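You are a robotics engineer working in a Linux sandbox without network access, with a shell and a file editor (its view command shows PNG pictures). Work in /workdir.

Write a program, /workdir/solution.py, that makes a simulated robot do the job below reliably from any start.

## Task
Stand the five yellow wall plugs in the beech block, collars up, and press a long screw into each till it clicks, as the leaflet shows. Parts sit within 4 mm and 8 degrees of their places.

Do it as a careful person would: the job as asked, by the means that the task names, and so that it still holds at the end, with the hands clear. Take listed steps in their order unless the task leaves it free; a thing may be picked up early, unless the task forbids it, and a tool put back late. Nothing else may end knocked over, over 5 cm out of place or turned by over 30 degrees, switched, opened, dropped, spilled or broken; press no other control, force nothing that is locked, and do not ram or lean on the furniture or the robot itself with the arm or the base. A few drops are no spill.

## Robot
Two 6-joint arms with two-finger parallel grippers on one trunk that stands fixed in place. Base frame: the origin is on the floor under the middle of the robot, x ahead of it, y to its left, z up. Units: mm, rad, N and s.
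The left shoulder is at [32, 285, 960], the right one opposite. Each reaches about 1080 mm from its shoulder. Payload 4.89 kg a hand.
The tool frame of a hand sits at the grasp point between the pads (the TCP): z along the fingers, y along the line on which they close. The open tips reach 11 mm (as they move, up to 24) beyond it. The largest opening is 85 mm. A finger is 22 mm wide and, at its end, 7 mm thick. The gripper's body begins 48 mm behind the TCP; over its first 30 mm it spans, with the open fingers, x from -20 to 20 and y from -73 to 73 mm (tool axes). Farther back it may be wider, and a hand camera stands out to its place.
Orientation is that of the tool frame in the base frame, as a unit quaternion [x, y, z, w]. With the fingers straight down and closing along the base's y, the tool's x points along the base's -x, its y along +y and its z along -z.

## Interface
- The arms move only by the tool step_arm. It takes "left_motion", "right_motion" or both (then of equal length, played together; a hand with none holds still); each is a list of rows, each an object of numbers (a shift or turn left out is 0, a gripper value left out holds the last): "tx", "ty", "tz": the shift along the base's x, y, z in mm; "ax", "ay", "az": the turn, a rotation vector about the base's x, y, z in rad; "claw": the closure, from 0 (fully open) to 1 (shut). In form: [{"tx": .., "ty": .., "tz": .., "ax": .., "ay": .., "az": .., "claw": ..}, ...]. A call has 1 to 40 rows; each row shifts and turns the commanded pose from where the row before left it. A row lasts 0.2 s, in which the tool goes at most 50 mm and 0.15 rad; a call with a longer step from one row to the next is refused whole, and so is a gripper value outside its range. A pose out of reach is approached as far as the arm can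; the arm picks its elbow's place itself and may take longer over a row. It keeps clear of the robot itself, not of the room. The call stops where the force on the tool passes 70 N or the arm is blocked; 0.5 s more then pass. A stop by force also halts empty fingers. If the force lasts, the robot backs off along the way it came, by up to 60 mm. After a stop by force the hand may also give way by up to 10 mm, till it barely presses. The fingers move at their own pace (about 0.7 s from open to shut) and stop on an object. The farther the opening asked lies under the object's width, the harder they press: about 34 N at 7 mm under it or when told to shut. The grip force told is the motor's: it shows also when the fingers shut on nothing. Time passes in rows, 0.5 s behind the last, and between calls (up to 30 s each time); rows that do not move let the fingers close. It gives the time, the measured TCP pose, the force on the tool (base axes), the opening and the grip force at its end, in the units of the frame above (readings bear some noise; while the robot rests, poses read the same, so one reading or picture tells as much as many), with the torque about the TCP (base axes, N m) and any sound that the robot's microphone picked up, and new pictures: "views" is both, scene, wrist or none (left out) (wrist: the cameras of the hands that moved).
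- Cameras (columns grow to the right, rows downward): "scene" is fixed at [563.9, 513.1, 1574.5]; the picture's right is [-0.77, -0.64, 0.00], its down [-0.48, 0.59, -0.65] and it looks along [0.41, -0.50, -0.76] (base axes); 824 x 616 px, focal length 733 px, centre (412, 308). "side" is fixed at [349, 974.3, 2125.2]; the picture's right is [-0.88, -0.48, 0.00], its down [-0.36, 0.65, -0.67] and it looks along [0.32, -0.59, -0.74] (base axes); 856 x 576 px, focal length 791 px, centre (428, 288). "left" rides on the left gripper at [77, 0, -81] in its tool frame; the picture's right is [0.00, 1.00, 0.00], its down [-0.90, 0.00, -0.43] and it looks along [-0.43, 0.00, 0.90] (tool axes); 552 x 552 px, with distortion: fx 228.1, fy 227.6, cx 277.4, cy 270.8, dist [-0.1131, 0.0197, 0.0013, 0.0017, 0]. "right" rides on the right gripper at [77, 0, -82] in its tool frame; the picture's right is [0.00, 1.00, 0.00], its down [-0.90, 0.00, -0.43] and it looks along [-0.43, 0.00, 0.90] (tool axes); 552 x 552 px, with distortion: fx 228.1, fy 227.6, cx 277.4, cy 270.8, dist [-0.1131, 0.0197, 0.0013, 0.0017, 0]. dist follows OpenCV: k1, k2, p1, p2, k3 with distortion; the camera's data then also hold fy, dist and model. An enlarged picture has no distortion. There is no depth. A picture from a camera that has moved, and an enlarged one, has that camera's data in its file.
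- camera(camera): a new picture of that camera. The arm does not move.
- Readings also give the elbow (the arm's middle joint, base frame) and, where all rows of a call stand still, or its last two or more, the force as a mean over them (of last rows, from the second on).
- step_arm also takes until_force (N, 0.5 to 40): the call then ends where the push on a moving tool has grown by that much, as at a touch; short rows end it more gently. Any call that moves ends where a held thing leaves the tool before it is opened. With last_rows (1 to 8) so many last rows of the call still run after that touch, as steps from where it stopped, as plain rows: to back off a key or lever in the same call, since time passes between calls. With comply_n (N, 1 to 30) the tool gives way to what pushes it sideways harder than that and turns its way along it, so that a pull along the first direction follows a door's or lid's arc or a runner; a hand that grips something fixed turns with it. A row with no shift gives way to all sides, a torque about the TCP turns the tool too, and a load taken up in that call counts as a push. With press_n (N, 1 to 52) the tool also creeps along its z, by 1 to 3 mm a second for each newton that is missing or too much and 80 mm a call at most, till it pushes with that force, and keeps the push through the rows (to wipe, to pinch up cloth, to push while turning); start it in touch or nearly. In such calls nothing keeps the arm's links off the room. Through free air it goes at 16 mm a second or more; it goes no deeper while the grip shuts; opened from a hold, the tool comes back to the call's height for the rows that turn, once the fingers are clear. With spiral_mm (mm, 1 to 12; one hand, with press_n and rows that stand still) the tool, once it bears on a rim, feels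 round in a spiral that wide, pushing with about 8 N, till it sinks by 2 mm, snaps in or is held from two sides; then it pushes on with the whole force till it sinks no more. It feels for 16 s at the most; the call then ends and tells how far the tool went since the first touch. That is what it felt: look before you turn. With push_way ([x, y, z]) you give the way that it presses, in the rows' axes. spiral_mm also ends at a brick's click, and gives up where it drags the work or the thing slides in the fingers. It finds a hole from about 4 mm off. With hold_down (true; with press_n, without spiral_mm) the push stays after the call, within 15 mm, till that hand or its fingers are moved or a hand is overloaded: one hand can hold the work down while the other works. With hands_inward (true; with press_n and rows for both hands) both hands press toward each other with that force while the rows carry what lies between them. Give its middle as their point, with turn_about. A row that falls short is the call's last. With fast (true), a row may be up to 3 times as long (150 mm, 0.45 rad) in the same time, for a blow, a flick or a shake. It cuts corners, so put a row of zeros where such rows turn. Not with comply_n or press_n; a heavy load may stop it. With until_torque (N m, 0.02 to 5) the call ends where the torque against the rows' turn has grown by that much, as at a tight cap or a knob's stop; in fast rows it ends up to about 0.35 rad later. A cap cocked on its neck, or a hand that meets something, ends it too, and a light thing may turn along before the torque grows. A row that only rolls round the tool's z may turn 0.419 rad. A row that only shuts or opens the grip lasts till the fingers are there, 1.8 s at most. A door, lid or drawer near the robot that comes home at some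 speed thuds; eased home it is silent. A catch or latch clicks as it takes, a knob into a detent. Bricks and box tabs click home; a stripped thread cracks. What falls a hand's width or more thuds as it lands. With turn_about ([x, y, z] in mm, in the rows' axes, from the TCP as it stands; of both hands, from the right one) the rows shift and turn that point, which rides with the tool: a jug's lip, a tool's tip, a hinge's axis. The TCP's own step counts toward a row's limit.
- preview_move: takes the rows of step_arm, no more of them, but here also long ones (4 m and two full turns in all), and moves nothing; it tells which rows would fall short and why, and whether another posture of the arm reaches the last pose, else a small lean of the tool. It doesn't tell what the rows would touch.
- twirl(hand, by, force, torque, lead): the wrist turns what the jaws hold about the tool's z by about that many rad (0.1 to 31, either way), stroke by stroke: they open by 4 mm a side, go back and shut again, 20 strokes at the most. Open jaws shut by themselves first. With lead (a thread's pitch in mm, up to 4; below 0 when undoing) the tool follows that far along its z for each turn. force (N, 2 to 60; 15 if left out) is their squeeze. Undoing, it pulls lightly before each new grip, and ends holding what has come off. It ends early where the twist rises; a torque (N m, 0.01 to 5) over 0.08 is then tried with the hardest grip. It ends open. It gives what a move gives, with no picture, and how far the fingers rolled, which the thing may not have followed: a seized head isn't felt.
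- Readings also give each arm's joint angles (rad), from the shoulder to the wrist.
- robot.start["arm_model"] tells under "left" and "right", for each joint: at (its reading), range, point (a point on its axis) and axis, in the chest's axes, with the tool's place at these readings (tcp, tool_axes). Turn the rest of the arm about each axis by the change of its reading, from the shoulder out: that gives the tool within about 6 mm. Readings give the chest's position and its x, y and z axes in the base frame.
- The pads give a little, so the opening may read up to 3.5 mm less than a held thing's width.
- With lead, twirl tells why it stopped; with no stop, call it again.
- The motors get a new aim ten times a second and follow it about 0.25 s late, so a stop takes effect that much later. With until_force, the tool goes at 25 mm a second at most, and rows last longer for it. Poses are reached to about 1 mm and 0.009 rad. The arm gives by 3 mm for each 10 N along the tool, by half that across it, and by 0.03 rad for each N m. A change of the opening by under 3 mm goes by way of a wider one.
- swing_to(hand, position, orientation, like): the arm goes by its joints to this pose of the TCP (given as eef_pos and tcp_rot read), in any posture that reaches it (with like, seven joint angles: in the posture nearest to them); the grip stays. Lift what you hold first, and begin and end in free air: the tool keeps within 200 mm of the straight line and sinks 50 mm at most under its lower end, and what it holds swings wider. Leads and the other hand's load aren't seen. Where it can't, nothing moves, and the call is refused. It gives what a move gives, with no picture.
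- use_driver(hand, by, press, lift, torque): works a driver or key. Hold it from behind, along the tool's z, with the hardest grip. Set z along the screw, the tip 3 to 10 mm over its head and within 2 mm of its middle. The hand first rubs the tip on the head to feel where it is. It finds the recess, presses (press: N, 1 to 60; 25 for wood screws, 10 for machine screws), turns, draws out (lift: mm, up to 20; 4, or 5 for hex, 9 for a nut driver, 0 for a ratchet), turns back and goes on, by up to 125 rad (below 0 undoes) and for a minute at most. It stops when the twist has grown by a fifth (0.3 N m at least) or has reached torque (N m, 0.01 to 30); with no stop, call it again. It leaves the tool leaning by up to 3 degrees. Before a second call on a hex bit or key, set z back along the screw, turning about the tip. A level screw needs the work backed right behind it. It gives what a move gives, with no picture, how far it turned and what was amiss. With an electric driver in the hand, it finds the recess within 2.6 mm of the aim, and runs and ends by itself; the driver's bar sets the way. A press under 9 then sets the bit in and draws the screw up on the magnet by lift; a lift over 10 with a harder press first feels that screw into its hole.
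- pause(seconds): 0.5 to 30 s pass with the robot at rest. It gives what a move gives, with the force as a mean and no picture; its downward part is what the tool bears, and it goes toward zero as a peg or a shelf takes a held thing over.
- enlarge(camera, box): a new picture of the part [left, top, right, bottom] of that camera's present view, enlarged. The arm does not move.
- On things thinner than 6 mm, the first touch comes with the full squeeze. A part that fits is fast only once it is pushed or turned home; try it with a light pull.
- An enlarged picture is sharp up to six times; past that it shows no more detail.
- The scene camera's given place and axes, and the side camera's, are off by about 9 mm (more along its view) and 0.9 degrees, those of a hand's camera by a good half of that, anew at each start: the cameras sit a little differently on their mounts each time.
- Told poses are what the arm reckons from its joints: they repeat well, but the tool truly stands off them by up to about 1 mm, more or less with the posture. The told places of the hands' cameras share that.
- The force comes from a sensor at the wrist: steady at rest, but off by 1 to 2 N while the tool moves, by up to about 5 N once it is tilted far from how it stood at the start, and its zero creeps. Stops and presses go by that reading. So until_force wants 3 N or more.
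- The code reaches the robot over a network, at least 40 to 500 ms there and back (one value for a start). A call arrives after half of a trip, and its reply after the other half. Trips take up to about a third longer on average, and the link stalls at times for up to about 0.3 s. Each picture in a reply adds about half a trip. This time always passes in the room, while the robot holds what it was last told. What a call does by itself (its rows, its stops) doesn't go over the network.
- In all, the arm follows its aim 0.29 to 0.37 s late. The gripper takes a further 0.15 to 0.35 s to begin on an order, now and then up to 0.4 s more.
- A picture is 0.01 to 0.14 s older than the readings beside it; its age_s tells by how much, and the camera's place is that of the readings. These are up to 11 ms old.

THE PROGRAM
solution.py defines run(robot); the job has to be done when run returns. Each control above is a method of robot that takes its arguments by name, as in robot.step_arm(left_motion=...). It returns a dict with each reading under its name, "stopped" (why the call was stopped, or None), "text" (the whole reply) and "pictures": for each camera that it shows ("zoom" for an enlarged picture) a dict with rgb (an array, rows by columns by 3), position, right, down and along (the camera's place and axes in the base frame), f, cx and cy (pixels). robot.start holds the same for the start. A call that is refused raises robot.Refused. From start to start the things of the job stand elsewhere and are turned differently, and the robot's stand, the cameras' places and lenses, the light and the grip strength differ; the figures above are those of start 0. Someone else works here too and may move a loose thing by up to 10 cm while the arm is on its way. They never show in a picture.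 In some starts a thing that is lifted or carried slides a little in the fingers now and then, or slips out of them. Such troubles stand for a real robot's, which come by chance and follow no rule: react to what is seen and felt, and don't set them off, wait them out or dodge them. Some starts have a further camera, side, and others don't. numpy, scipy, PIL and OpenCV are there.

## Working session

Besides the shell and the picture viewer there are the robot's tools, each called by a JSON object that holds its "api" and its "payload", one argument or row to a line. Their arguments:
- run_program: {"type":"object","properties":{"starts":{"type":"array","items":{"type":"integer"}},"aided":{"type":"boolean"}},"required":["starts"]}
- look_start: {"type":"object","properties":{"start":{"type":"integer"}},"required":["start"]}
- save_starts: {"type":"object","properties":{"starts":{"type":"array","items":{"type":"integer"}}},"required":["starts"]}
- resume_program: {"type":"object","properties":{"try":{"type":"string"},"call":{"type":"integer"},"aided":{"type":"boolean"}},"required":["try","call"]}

Start 0 reads:
time_s: 0.0
left_eef_pos: [592.6, 174.7, 1048.4]
left_tcp_rot: [0.0, 1.0, 0.0, 0.0]
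left_wrist_force: [0.0, 0.0, 0.0]
left_torque: [0.0, 0.0, 0.0]
left_grip_width: 85.1
left_grasp_force: 0.0
left_joint angles: [0.201, 0.209, 0.0, 1.581, 1.791, 1.571, 0.201]
left_elbow: [145.2, 395.1, 1375.9]
right_eef_pos: [513.5, -224.3, 1076.1]
right_tcp_rot: [0.0, 1.0, 0.0, 0.0]
right_wrist_force: [0.0, 0.0, 0.0]
right_torque: [0.0, 0.0, 0.0]
right_grip_width: 85.1
right_grasp_force: 0.1
right_joint angles: [0.133, -0.026, 0.0, 1.768, 1.742, 1.571, 0.133]
right_elbow: [47.9, -415.0, 1385.0]
chest position: [0.0, -0.1, 959.9]
chest axes: [[1.0, 0.0, 0.0], [0.0, 1.0, 0.0], [0.0, 0.0, 1.0]]
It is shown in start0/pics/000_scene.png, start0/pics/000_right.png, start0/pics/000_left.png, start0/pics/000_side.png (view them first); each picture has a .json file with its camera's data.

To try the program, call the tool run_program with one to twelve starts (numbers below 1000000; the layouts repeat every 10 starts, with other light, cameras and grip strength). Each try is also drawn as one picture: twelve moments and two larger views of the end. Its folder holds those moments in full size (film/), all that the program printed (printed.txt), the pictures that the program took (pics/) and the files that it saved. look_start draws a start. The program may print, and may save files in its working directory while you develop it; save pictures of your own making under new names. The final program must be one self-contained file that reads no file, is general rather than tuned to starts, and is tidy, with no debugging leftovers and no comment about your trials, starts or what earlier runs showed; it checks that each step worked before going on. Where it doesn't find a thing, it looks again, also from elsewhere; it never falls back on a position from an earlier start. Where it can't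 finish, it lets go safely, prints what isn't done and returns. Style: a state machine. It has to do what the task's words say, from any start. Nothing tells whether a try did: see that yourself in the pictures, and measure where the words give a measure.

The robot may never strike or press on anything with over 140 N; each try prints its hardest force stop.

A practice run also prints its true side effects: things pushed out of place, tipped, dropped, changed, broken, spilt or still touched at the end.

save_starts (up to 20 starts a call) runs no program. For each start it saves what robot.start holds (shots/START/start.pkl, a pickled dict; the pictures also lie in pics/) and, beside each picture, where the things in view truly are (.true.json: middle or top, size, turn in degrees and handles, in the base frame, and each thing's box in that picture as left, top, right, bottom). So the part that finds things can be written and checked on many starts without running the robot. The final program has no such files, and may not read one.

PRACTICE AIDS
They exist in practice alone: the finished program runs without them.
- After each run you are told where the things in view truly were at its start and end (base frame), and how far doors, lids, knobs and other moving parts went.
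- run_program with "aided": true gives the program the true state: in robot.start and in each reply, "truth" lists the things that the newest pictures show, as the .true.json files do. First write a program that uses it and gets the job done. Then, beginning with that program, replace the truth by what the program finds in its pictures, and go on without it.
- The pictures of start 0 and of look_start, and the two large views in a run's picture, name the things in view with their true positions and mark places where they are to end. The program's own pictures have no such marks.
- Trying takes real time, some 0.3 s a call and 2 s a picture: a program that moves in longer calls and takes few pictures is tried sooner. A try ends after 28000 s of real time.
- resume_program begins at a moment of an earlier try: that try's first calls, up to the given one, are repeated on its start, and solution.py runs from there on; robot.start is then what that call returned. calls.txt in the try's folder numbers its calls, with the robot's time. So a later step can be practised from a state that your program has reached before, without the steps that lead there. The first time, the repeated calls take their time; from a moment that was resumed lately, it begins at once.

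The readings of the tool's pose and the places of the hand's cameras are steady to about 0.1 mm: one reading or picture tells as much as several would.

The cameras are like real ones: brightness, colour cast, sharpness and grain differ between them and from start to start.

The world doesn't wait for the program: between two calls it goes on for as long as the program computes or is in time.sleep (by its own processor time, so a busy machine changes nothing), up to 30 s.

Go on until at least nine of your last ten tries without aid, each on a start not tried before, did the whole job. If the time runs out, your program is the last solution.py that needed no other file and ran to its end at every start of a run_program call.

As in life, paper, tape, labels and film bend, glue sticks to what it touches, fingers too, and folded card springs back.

```bash
cd /workdir; ls -laR . | head -50; cat start0/pics/*.json | head -150
```

```text
.:
total 16
drwxr-xr-x  4 agent agent 4096 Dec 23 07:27 .
drwxr-xr-x 22 root  root  4096 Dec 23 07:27 ..
drwxr-xr-x  2 agent agent 4096 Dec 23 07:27 pics
drwxr-xr-x  3 agent agent 4096 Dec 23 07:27 start0

./pics:
total 8
drwxr-xr-x 2 agent agent 4096 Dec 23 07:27 .
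drwxr-xr-x 4 agent agent 4096 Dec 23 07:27 ..

./start0:
total 12
drwxr-xr-x 3 agent agent 4096 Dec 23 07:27 .
drwxr-xr-x 4 agent agent 4096 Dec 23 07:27 ..
drwxr-xr-x 2 agent agent 4096 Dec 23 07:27 pics

./start0/pics:
total 2164
drwxr-xr-x 2 agent agent   4096 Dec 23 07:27 .
drwxr-xr-x 3 agent agent   4096 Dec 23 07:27 ..
-rw-r--r-- 1 agent agent    273 Jan  1  1970 000_left.json
-rw-r--r-- 1 agent agent 381170 Jan  1  1970 000_left.png
-rw-r--r-- 1 agent agent    269 Jan  1  1970 000_right.json
-rw-r--r-- 1 agent agent 369525 Jan  1  1970 000_right.png
-rw-r--r-- 1 agent agent    197 Jan  1  1970 000_scene.json
-rw-r--r-- 1 agent agent 682234 Jan  1  1970 000_scene.png
-rw-r--r-- 1 agent agent    197 Jan  1  1970 000_side.json
-rw-r--r-- 1 agent agent 748982 Jan  1  1970 000_side.png
{"position": [515.9, 174.3, 1128.7], "right": [0.0005, 1.0, -0.0001], "down": [0.9033, -0.0004, 0.4291], "along": [0.4291, -0.0003, -0.9033], "f": 228.1, "cx": 277.4, "cy": 270.8, "fy": 227.6, "dist": [-0.1131, 0.0197, 0.0013, 0.0017, 0], "model": "radial", "age_s": 0.035}{"position": [436.5, -224.2, 1156.9], "right": [0.0, 1.0, 0.0001], "down": [0.9034, -0.0001, 0.4287], "along": [0.4287, 0.0001, -0.9034], "f": 228.1, "cx": 277.4, "cy": 270.8, "fy": 227.6, "dist": [-0.1131, 0.0197, 0.0013, 0.0017, 0], "model": "radial", "age_s": 0.026}{"position": [563.9, 513.1, 1574.5], "right": [-0.7714, -0.6364, 0.0], "down": [-0.4848, 0.5875, -0.6479], "along": [0.4123, -0.4998, -0.7617], "f": 732.7, "cx": 412.0, "cy": 308.0, "age_s": 0.045}{"position": [349.0, 974.3, 2125.2], "right": [-0.8767, -0.4811, 0.0], "down": [-0.3569, 0.6503, -0.6707], "along": [0.3227, -0.5879, -0.7418], "f": 791.3, "cx": 428.0, "cy": 288.0, "age_s": 0.027}
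```

View /workdir/start0/pics/000_scene.png

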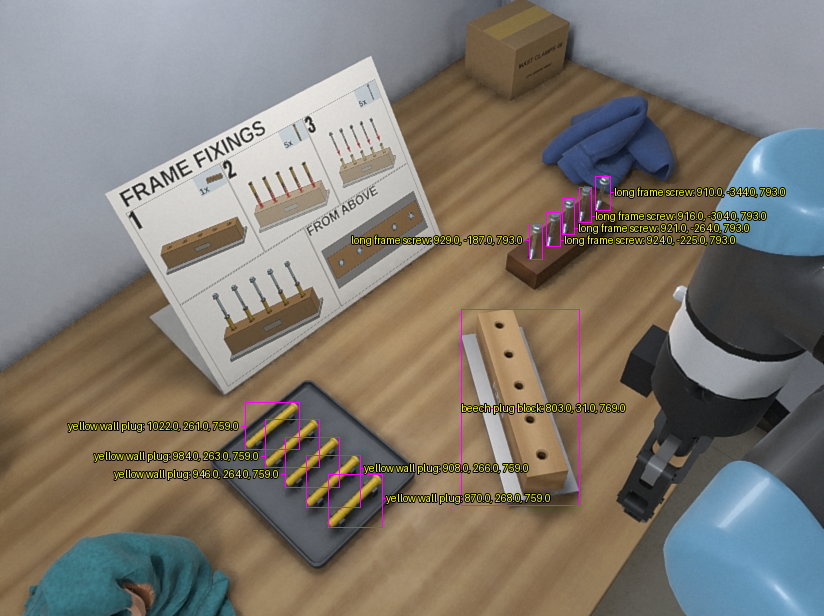

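View /workdir/start0/pics/000_right.png

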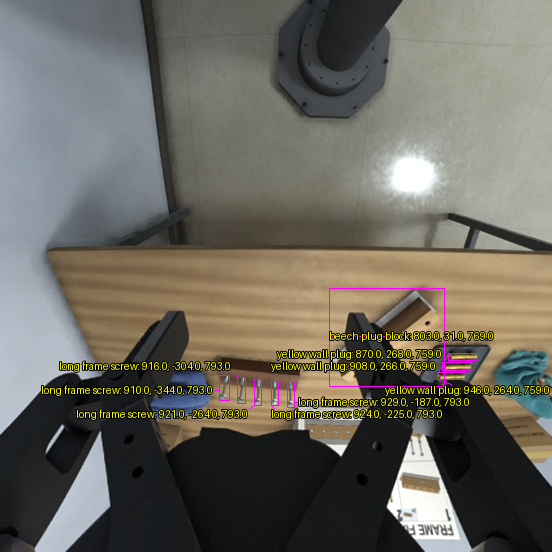

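View /workdir/start0/pics/000_left.png

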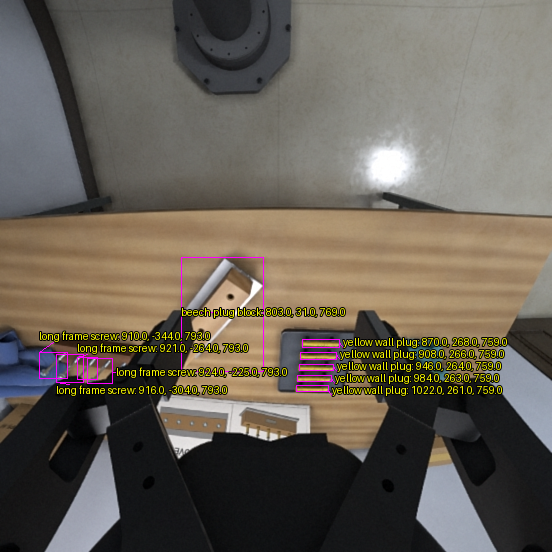

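View /workdir/start0/pics/000_side.png

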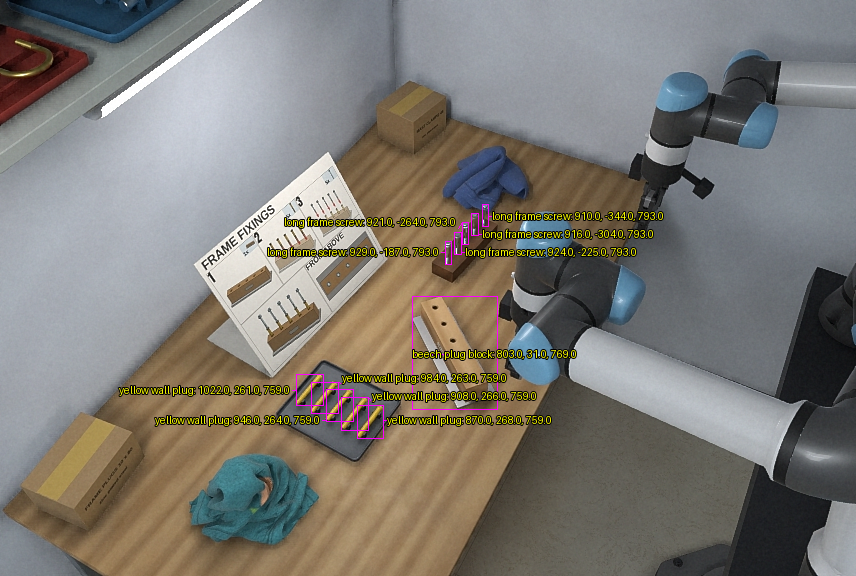

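{"api": "save_starts", "payload": {
  "starts": [0,1,2,3,4,5,6,7,8,9,10,11,12,13,14,15,16,17,18,19]
}}

```text
shots/0: start.pkl, pics/000_scene.true.json, pics/000_right.true.json, pics/000_left.true.json, pics/000_side.true.json
shots/1: start.pkl, pics/000_scene.true.json, pics/000_right.true.json, pics/000_left.true.json, pics/000_side.true.json
shots/2: start.pkl, pics/000_scene.true.json, pics/000_right.true.json, pics/000_left.true.json, pics/000_side.true.json
shots/3: start.pkl, pics/000_scene.true.json, pics/000_right.true.json, pics/000_left.true.json, pics/000_side.true.json
shots/4: start.pkl, pics/000_scene.true.json, pics/000_right.true.json, pics/000_left.true.json, pics/000_side.true.json
shots/5: start.pkl, pics/000_scene.true.json, pics/000_right.true.json, pics/000_left.true.json, pics/000_side.true.json
shots/6: start.pkl, pics/000_scene.true.json, pics/000_right.true.json, pics/000_left.true.json, pics/000_side.true.json
shots/7: start.pkl, pics/000_scene.true.json, pics/000_right.true.json, pics/000_left.true.json, pics/000_side.true.json
shots/8: start.pkl, pics/000_scene.true.json, pics/000_right.true.json, pics/000_left.true.json, pics/000_side.true.json
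shots/9: start.pkl, pics/000_scene.true.json, pics/000_right.true.json, pics/000_left.true.json, pics/000_side.true.json
shots/10: start.pkl, pics/000_scene.true.json, pics/000_right.true.json, pics/000_left.true.json, pics/000_side.true.json
shots/11: start.pkl, pics/000_scene.true.json, pics/000_right.true.json, pics/000_left.true.json, pics/000_side.true.json
shots/12: start.pkl, pics/000_scene.true.json, pics/000_right.true.json, pics/000_left.true.json, pics/000_side.true.json
shots/13: start.pkl, pics/000_scene.true.json, pics/000_right.true.json, pics/000_left.true.json, pics/000_side.true.json
shots/14: start.pkl, pics/000_scene.true.json, pics/000_right.true.json, pics/000_left.true.json, pics/000_side.true.json
shots/15: start.pkl, pics/000_scene.true.json, pics/000_right.true.json, pics/000_left.true.json, pics/000_side.true.json
shots/16: start.pkl, pics/000_scene.true.json, pics/000_right.true.json, pics/000_left.true.json, pics/000_side.true.json
shots/17: start.pkl, pics/000_scene.true.json, pics/000_right.true.json, pics/000_left.true.json, pics/000_side.true.json
shots/18: start.pkl, pics/000_scene.true.json, pics/000_right.true.json, pics/000_left.true.json, pics/000_side.true.json
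shots/19: start.pkl, pics/000_scene.true.json, pics/000_right.true.json, pics/000_left.true.json, pics/000_side.true.json
```

```bash
cd /workdir; ls shots shots/0 shots/0/pics; cat shots/0/pics/*scene*.true.json; nproc; free -g; python3 -c "import cv2,scipy,numpy,sys;print(cv2.__version__,scipy.__version__,numpy.__version__,sys.version)"; pip list 2>/dev/null
```

```text
shots:
0
1
10
11
12
13
14
15
16
17
18
19
2
3
4
5
6
7
8
9

shots/0:
pics
start.pkl

shots/0/pics:
000_left.json
000_left.png
000_left.true.json
000_right.json
000_right.png
000_right.true.json
000_scene.json
000_scene.png
000_scene.true.json
000_side.json
000_side.png
000_side.true.json
{"time_s": 0.0, "things": [{"name": "beech plug block", "centre": [803.0, 31.0, 769.0], "size": [260.0, 90.0, 58.0], "yaw": 140.0, "tilt": 0, "foot_top_z": [740.0, 798.0], "box": [461, 309, 579, 505]}, {"name": "yellow wall plug", "centre": [870.0, 268.0, 759.0], "size": [14.0, 13.0, 80.0], "yaw": -4.0, "tilt": 90, "foot_top_z": [751.0, 767.0], "box": [328, 474, 382, 527]}, {"name": "yellow wall plug", "centre": [908.0, 266.0, 759.0], "size": [14.0, 13.0, 80.0], "yaw": -4.0, "tilt": 90, "foot_top_z": [751.0, 767.0], "box": [306, 455, 360, 507]}, {"name": "yellow wall plug", "centre": [946.0, 264.0, 759.0], "size": [14.0, 13.0, 80.0], "yaw": -4.0, "tilt": 90, "foot_top_z": [751.0, 767.0], "box": [285, 437, 339, 487]}, {"name": "yellow wall plug", "centre": [984.0, 263.0, 759.0], "size": [14.0, 13.0, 80.0], "yaw": -4.0, "tilt": 90, "foot_top_z": [751.0, 767.0], "box": [265, 419, 319, 467]}, {"name": "yellow wall plug", "centre": [1022.0, 261.0, 759.0], "size": [14.0, 13.0, 80.0], "yaw": -4.0, "tilt": 90, "foot_top_z": [751.0, 767.0], "box": [245, 402, 299, 449]}, {"name": "long frame screw", "centre": [929.0, -187.0, 793.0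], "size": [15.0, 15.0, 93.0], "yaw": -97.0, "tilt": 2, "foot_top_z": [746.0, 839.0], "box": [529, 223, 542, 259]}, {"name": "long frame screw", "centre": [924.0, -225.0, 793.0], "size": [15.0, 15.0, 93.0], "yaw": -74.0, "tilt": 1, "foot_top_z": [746.0, 839.0], "box": [546, 212, 560, 246]}, {"name": "long frame screw", "centre": [921.0, -264.0, 793.0], "size": [15.0, 15.0, 93.0], "yaw": -51.0, "tilt": 1, "foot_top_z": [746.0, 839.0], "box": [562, 198, 574, 234]}, {"name": "long frame screw", "centre": [916.0, -304.0, 793.0], "size": [15.0, 15.0, 93.0], "yaw": -28.0, "tilt": 1, "foot_top_z": [746.0, 839.0], "box": [579, 187, 591, 222]}, {"name": "long frame screw", "centre": [910.0, -344.0, 793.0], "size": [15.0, 15.0, 93.0], "yaw": -5.0, "tilt": 2, "foot_top_z": [746.0, 839.0], "box": [595, 176, 610, 210]}]}2
               total        used        free      shared  buff/cache   available
Mem:               3           0           3           0           0           3
Swap:              0           0           0
4.12.0 1.16.1 2.3.5 3.13.15 (main, Aug  5 2026, 12:25:43) [GCC 15.3.0]
```

```bash
cd /workdir; cat > summ.py <<'E'
import json,pickle,glob,numpy as np
from PIL import Image
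for s in range(20):
    d=pickle.load(open(f'shots/{s}/start.pkl','rb'))
    th={}
    for f in glob.glob(f'shots/{s}/pics/*.true.json'):
        for t in json.load(open(f))['things']:
            th[(t['name'],tuple(t['centre']))]=t
    print('==',s,list(d['pictures']), d['left_eef_pos'],d['right_eef_pos'], d['pictures']['scene']['position'], d['chest position'] if 'chest position' in d else '')
    for k,t in sorted(th.items()):
        print('   ',t['name'],t['centre'],t['size'],t['yaw'],t['tilt'],t['foot_top_z'])
    if s==0:
        for k,v in d.items():
            if k!='pictures': print(k,v)
        for k,v in d['pictures'].items(): print(k,{a:(b if a!='rgb' else b.shape) for a,b in v.items()})
E
python3 summ.py
```

```text
== 0 ['scene', 'right', 'left', 'side'] [592.6, 174.7, 1048.4] [513.5, -224.3, 1076.1] [ 563.9  513.1 1574.5] [0.0, -0.1, 959.9]
    beech plug block [803.0, 31.0, 769.0] [260.0, 90.0, 58.0] 140.0 0 [740.0, 798.0]
    long frame screw [910.0, -344.0, 793.0] [15.0, 15.0, 93.0] -5.0 2 [746.0, 839.0]
    long frame screw [916.0, -304.0, 793.0] [15.0, 15.0, 93.0] -28.0 1 [746.0, 839.0]
    long frame screw [921.0, -264.0, 793.0] [15.0, 15.0, 93.0] -51.0 1 [746.0, 839.0]
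    long frame screw [924.0, -225.0, 793.0] [15.0, 15.0, 93.0] -74.0 1 [746.0, 839.0]
    long frame screw [929.0, -187.0, 793.0] [15.0, 15.0, 93.0] -97.0 2 [746.0, 839.0]
    yellow wall plug [870.0, 268.0, 759.0] [14.0, 13.0, 80.0] -4.0 90 [751.0, 767.0]
    yellow wall plug [908.0, 266.0, 759.0] [14.0, 13.0, 80.0] -4.0 90 [751.0, 767.0]
    yellow wall plug [946.0, 264.0, 759.0] [14.0, 13.0, 80.0] -4.0 90 [751.0, 767.0]
    yellow wall plug [984.0, 263.0, 759.0] [14.0, 13.0, 80.0] -4.0 90 [751.0, 767.0]
    yellow wall plug [1022.0, 261.0, 759.0] [14.0, 13.0, 80.0] -4.0 90 [751.0, 767.0]
stopped None
text time_s: 0.0
left_eef_pos: [592.6, 174.7, 1048.4]
left_tcp_rot: [0.0, 1.0, 0.0, 0.0]
left_wrist_force: [0.0, 0.0, 0.0]
left_torque: [0.0, 0.0, 0.0]
left_grip_width: 85.1
left_grasp_force: 0.0
left_joint angles: [0.201, 0.209, 0.0, 1.581, 1.791, 1.571, 0.201]
left_elbow: [145.2, 395.1, 1375.9]
right_eef_pos: [513.5, -224.3, 1076.1]
right_tcp_rot: [0.0, 1.0, 0.0, 0.0]
right_wrist_force: [0.0, 0.0, 0.0]
right_torque: [0.0, 0.0, 0.0]
right_grip_width: 85.1
right_grasp_force: 0.1
right_joint angles: [0.133, -0.026, 0.0, 1.768, 1.742, 1.571, 0.133]
right_elbow: [47.9, -415.0, 1385.0]
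chest position: [0.0, -0.1, 959.9]
chest axes: [[1.0, 0.0, 0.0], [0.0, 1.0, 0.0], [0.0, 0.0, 1.0]]
time_s 0.0
left_eef_pos [592.6, 174.7, 1048.4]
left_tcp_rot [0.0, 1.0, 0.0, 0.0]
left_wrist_force [0.0, 0.0, 0.0]
left_torque [0.0, 0.0, 0.0]
left_grip_width 85.1
left_grasp_force 0.0
left_joint angles [0.201, 0.209, 0.0, 1.581, 1.791, 1.571, 0.201]
left_elbow [145.2, 395.1, 1375.9]
right_eef_pos [513.5, -224.3, 1076.1]
right_tcp_rot [0.0, 1.0, 0.0, 0.0]
right_wrist_force [0.0, 0.0, 0.0]
right_torque [0.0, 0.0, 0.0]
right_grip_width 85.1
right_grasp_force 0.1
right_joint angles [0.133, -0.026, 0.0, 1.768, 1.742, 1.571, 0.133]
right_elbow [47.9, -415.0, 1385.0]
chest position [0.0, -0.1, 959.9]
chest axes [[1.0, 0.0, 0.0], [0.0, 1.0, 0.0], [0.0, 0.0, 1.0]]
arm_model {'left': {'at': [0.20124, 0.20944, 0.0, 1.58074, 1.79053, 1.57097, 0.20106], 'range': [[-2.96706, 2.96706], [-1.65806, 1.95477], [0.0, 0.0], [0.03491, 2.86234], [-1.15192, 4.76475], [-2.96706, 2.96706], [-3.05433, 3.05433]], 'point': [[60.0, 420.0, 0.0], [32.4, 284.8, 0.0], [32.4, 284.8, 0.0], [145.2, 395.5, 415.7], [520.1, 319.0, 330.4], [494.7, 194.5, 330.4], [592.7, 174.5, 230.4]], 'axis': [[0.0, 0.0, -1.0], [0.2, 0.9798, 0.0], [0.0, 0.0, 0.0], [0.2, 0.9798, 0.0], [-0.2, -0.9798, 0.0], [0.9798, -0.2, 0.0003], [-0.0003, -0.0001, 1.0]], 'slides': [False, False, False, False, False, False, False], 'tcp': [592.7, 174.6, 88.3], 'tool_axes': [[-1.0, 0.0002, -0.0003], [0.0002, 1.0, 0.0001], [0.0003, 0.0001, -1.0]]}, 'right': {'at': [0.13247, -0.02583, 0.0, 1.76767, 1.74219, 1.57045, 0.1323], 'range': [[-2.96706, 2.96706], [-1.65806, 1.95477], [0.0, 0.0], [0.03491, 2.86234], [-1.15192, 4.76475], [-2.96706, 2.96706], [-3.05433, 3.05433]], 'point': [[60.0, -420.0, 0.0], [41.8, -283.2, 0.0], [41.8, -283.2, 0.0], [48.2, -414.5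, 424.9], [431.1, -363.5, 358.1], [414.3, -237.6, 358.1], [513.5, -224.4, 258.1]], 'axis': [[0.0, 0.0, 1.0], [-0.132, 0.9912, 0.0], [0.0, 0.0, 0.0], [-0.132, 0.9912, 0.0], [0.132, -0.9912, 0.0], [-0.9912, -0.132, -0.0003], [0.0003, 0.0003, -1.0]], 'slides': [False, False, False, False, False, False, False], 'tcp': [513.5, -224.3, 116.1], 'tool_axes': [[-1.0, -0.0002, -0.0003], [-0.0002, 1.0, 0.0003], [0.0003, 0.0003, -1.0]]}}
scene {'position': array([ 563.9,  513.1, 1574.5]), 'right': array([-0.7714, -0.6364,  0.    ]), 'down': array([-0.4848,  0.5875, -0.6479]), 'along': array([ 0.4123, -0.4998, -0.7617]), 'f': 732.7, 'cx': 412.0, 'cy': 308.0, 'age_s': 0.045, 'rgb': (616, 824, 3)}
right {'position': array([ 436.5, -224.2, 1156.9]), 'right': array([0.e+00, 1.e+00, 1.e-04]), 'down': array([ 9.034e-01, -1.000e-04,  4.287e-01]), 'along': array([ 4.287e-01,  1.000e-04, -9.034e-01]), 'f': 228.1, 'cx': 277.4, 'cy': 270.8, 'fy': 227.6, 'dist': array([-0.1131,  0.0197,  0.0013,  0.0017,  0.    ]), 'model': 'radial', 'age_s': 0.026, 'rgb': (552, 552, 3)}
left {'position': array([ 515.9,  174.3, 1128.7]), 'right': array([ 5.e-04,  1.e+00, -1.e-04]), 'down': array([ 9.033e-01, -4.000e-04,  4.291e-01]), 'along': array([ 4.291e-01, -3.000e-04, -9.033e-01]), 'f': 228.1, 'cx': 277.4, 'cy': 270.8, 'fy': 227.6, 'dist': array([-0.1131,  0.0197,  0.0013,  0.0017,  0.    ]), 'model': 'radial', 'age_s': 0.035, 'rgb': (552, 552, 3)}
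side {'position': array([ 349. ,  974.3, 2125.2]), 'right': array([-0.8767, -0.4811,  0.    ]), 'down': array([-0.3569,  0.6503, -0.6707]), 'along': array([ 0.3227, -0.5879, -0.7418]), 'f': 791.3, 'cx': 428.0, 'cy': 288.0, 'age_s': 0.027, 'rgb': (576, 856, 3)}
== 1 ['scene', 'right', 'left', 'side'] [545.9, 270.3, 1100.2] [302.7, -510.8, 1023.2] [ 355.5 1050.1 1722.6] [0.1, -0.1, 960.0]
    beech plug block [815.0, 102.0, 769.0] [260.0, 90.0, 58.0] -145.0 0 [740.0, 798.0]
    long frame screw [873.0, -255.0, 793.0] [15.0, 15.0, 93.0] -5.0 2 [746.0, 839.0]
    long frame screw [880.0, -215.0, 793.0] [15.0, 15.0, 93.0] -28.0 1 [746.0, 839.0]
    long frame screw [885.0, -175.0, 793.0] [15.0, 15.0, 93.0] -51.0 1 [746.0, 839.0]
    long frame screw [888.0, -136.0, 793.0] [15.0, 15.0, 93.0] -74.0 1 [746.0, 839.0]
    long frame screw [894.0, -98.0, 793.0] [15.0, 15.0, 93.0] -97.0 2 [746.0, 839.0]
    yellow wall plug [869.0, 360.0, 759.0] [14.0, 13.0, 80.0] -1.0 90 [751.0, 767.0]
    yellow wall plug [907.0, 360.0, 759.0] [14.0, 13.0, 80.0] -1.0 90 [751.0, 767.0]
    yellow wall plug [945.0, 360.0, 759.0] [14.0, 13.0, 80.0] -1.0 90 [751.0, 767.0]
    yellow wall plug [983.0, 360.0, 759.0] [14.0, 13.0, 80.0] -1.0 90 [751.0, 767.0]
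    yellow wall plug [1021.0, 360.0, 759.0] [14.0, 13.0, 80.0] -1.0 90 [751.0, 767.0]
== 2 ['scene', 'right', 'left', 'side'] [598.8, 349.2, 1021.8] [674.4, -258.5, 1035.7] [ 533.8  636.8 1501.8] [-0.2, 0.0, 959.9]
    beech plug block [843.0, 137.0, 769.0] [260.0, 90.0, 58.0] -5.0 0 [740.0, 798.0]Traceback (most recent call last):
  File "/workdir/summ.py", line 11, in <module>
    print('   ',t['name'],t['centre'],t['size'],t['yaw'],t['tilt'],t['foot_top_z'])
                                      ~^^^^^^^^
KeyError: 'size'
```

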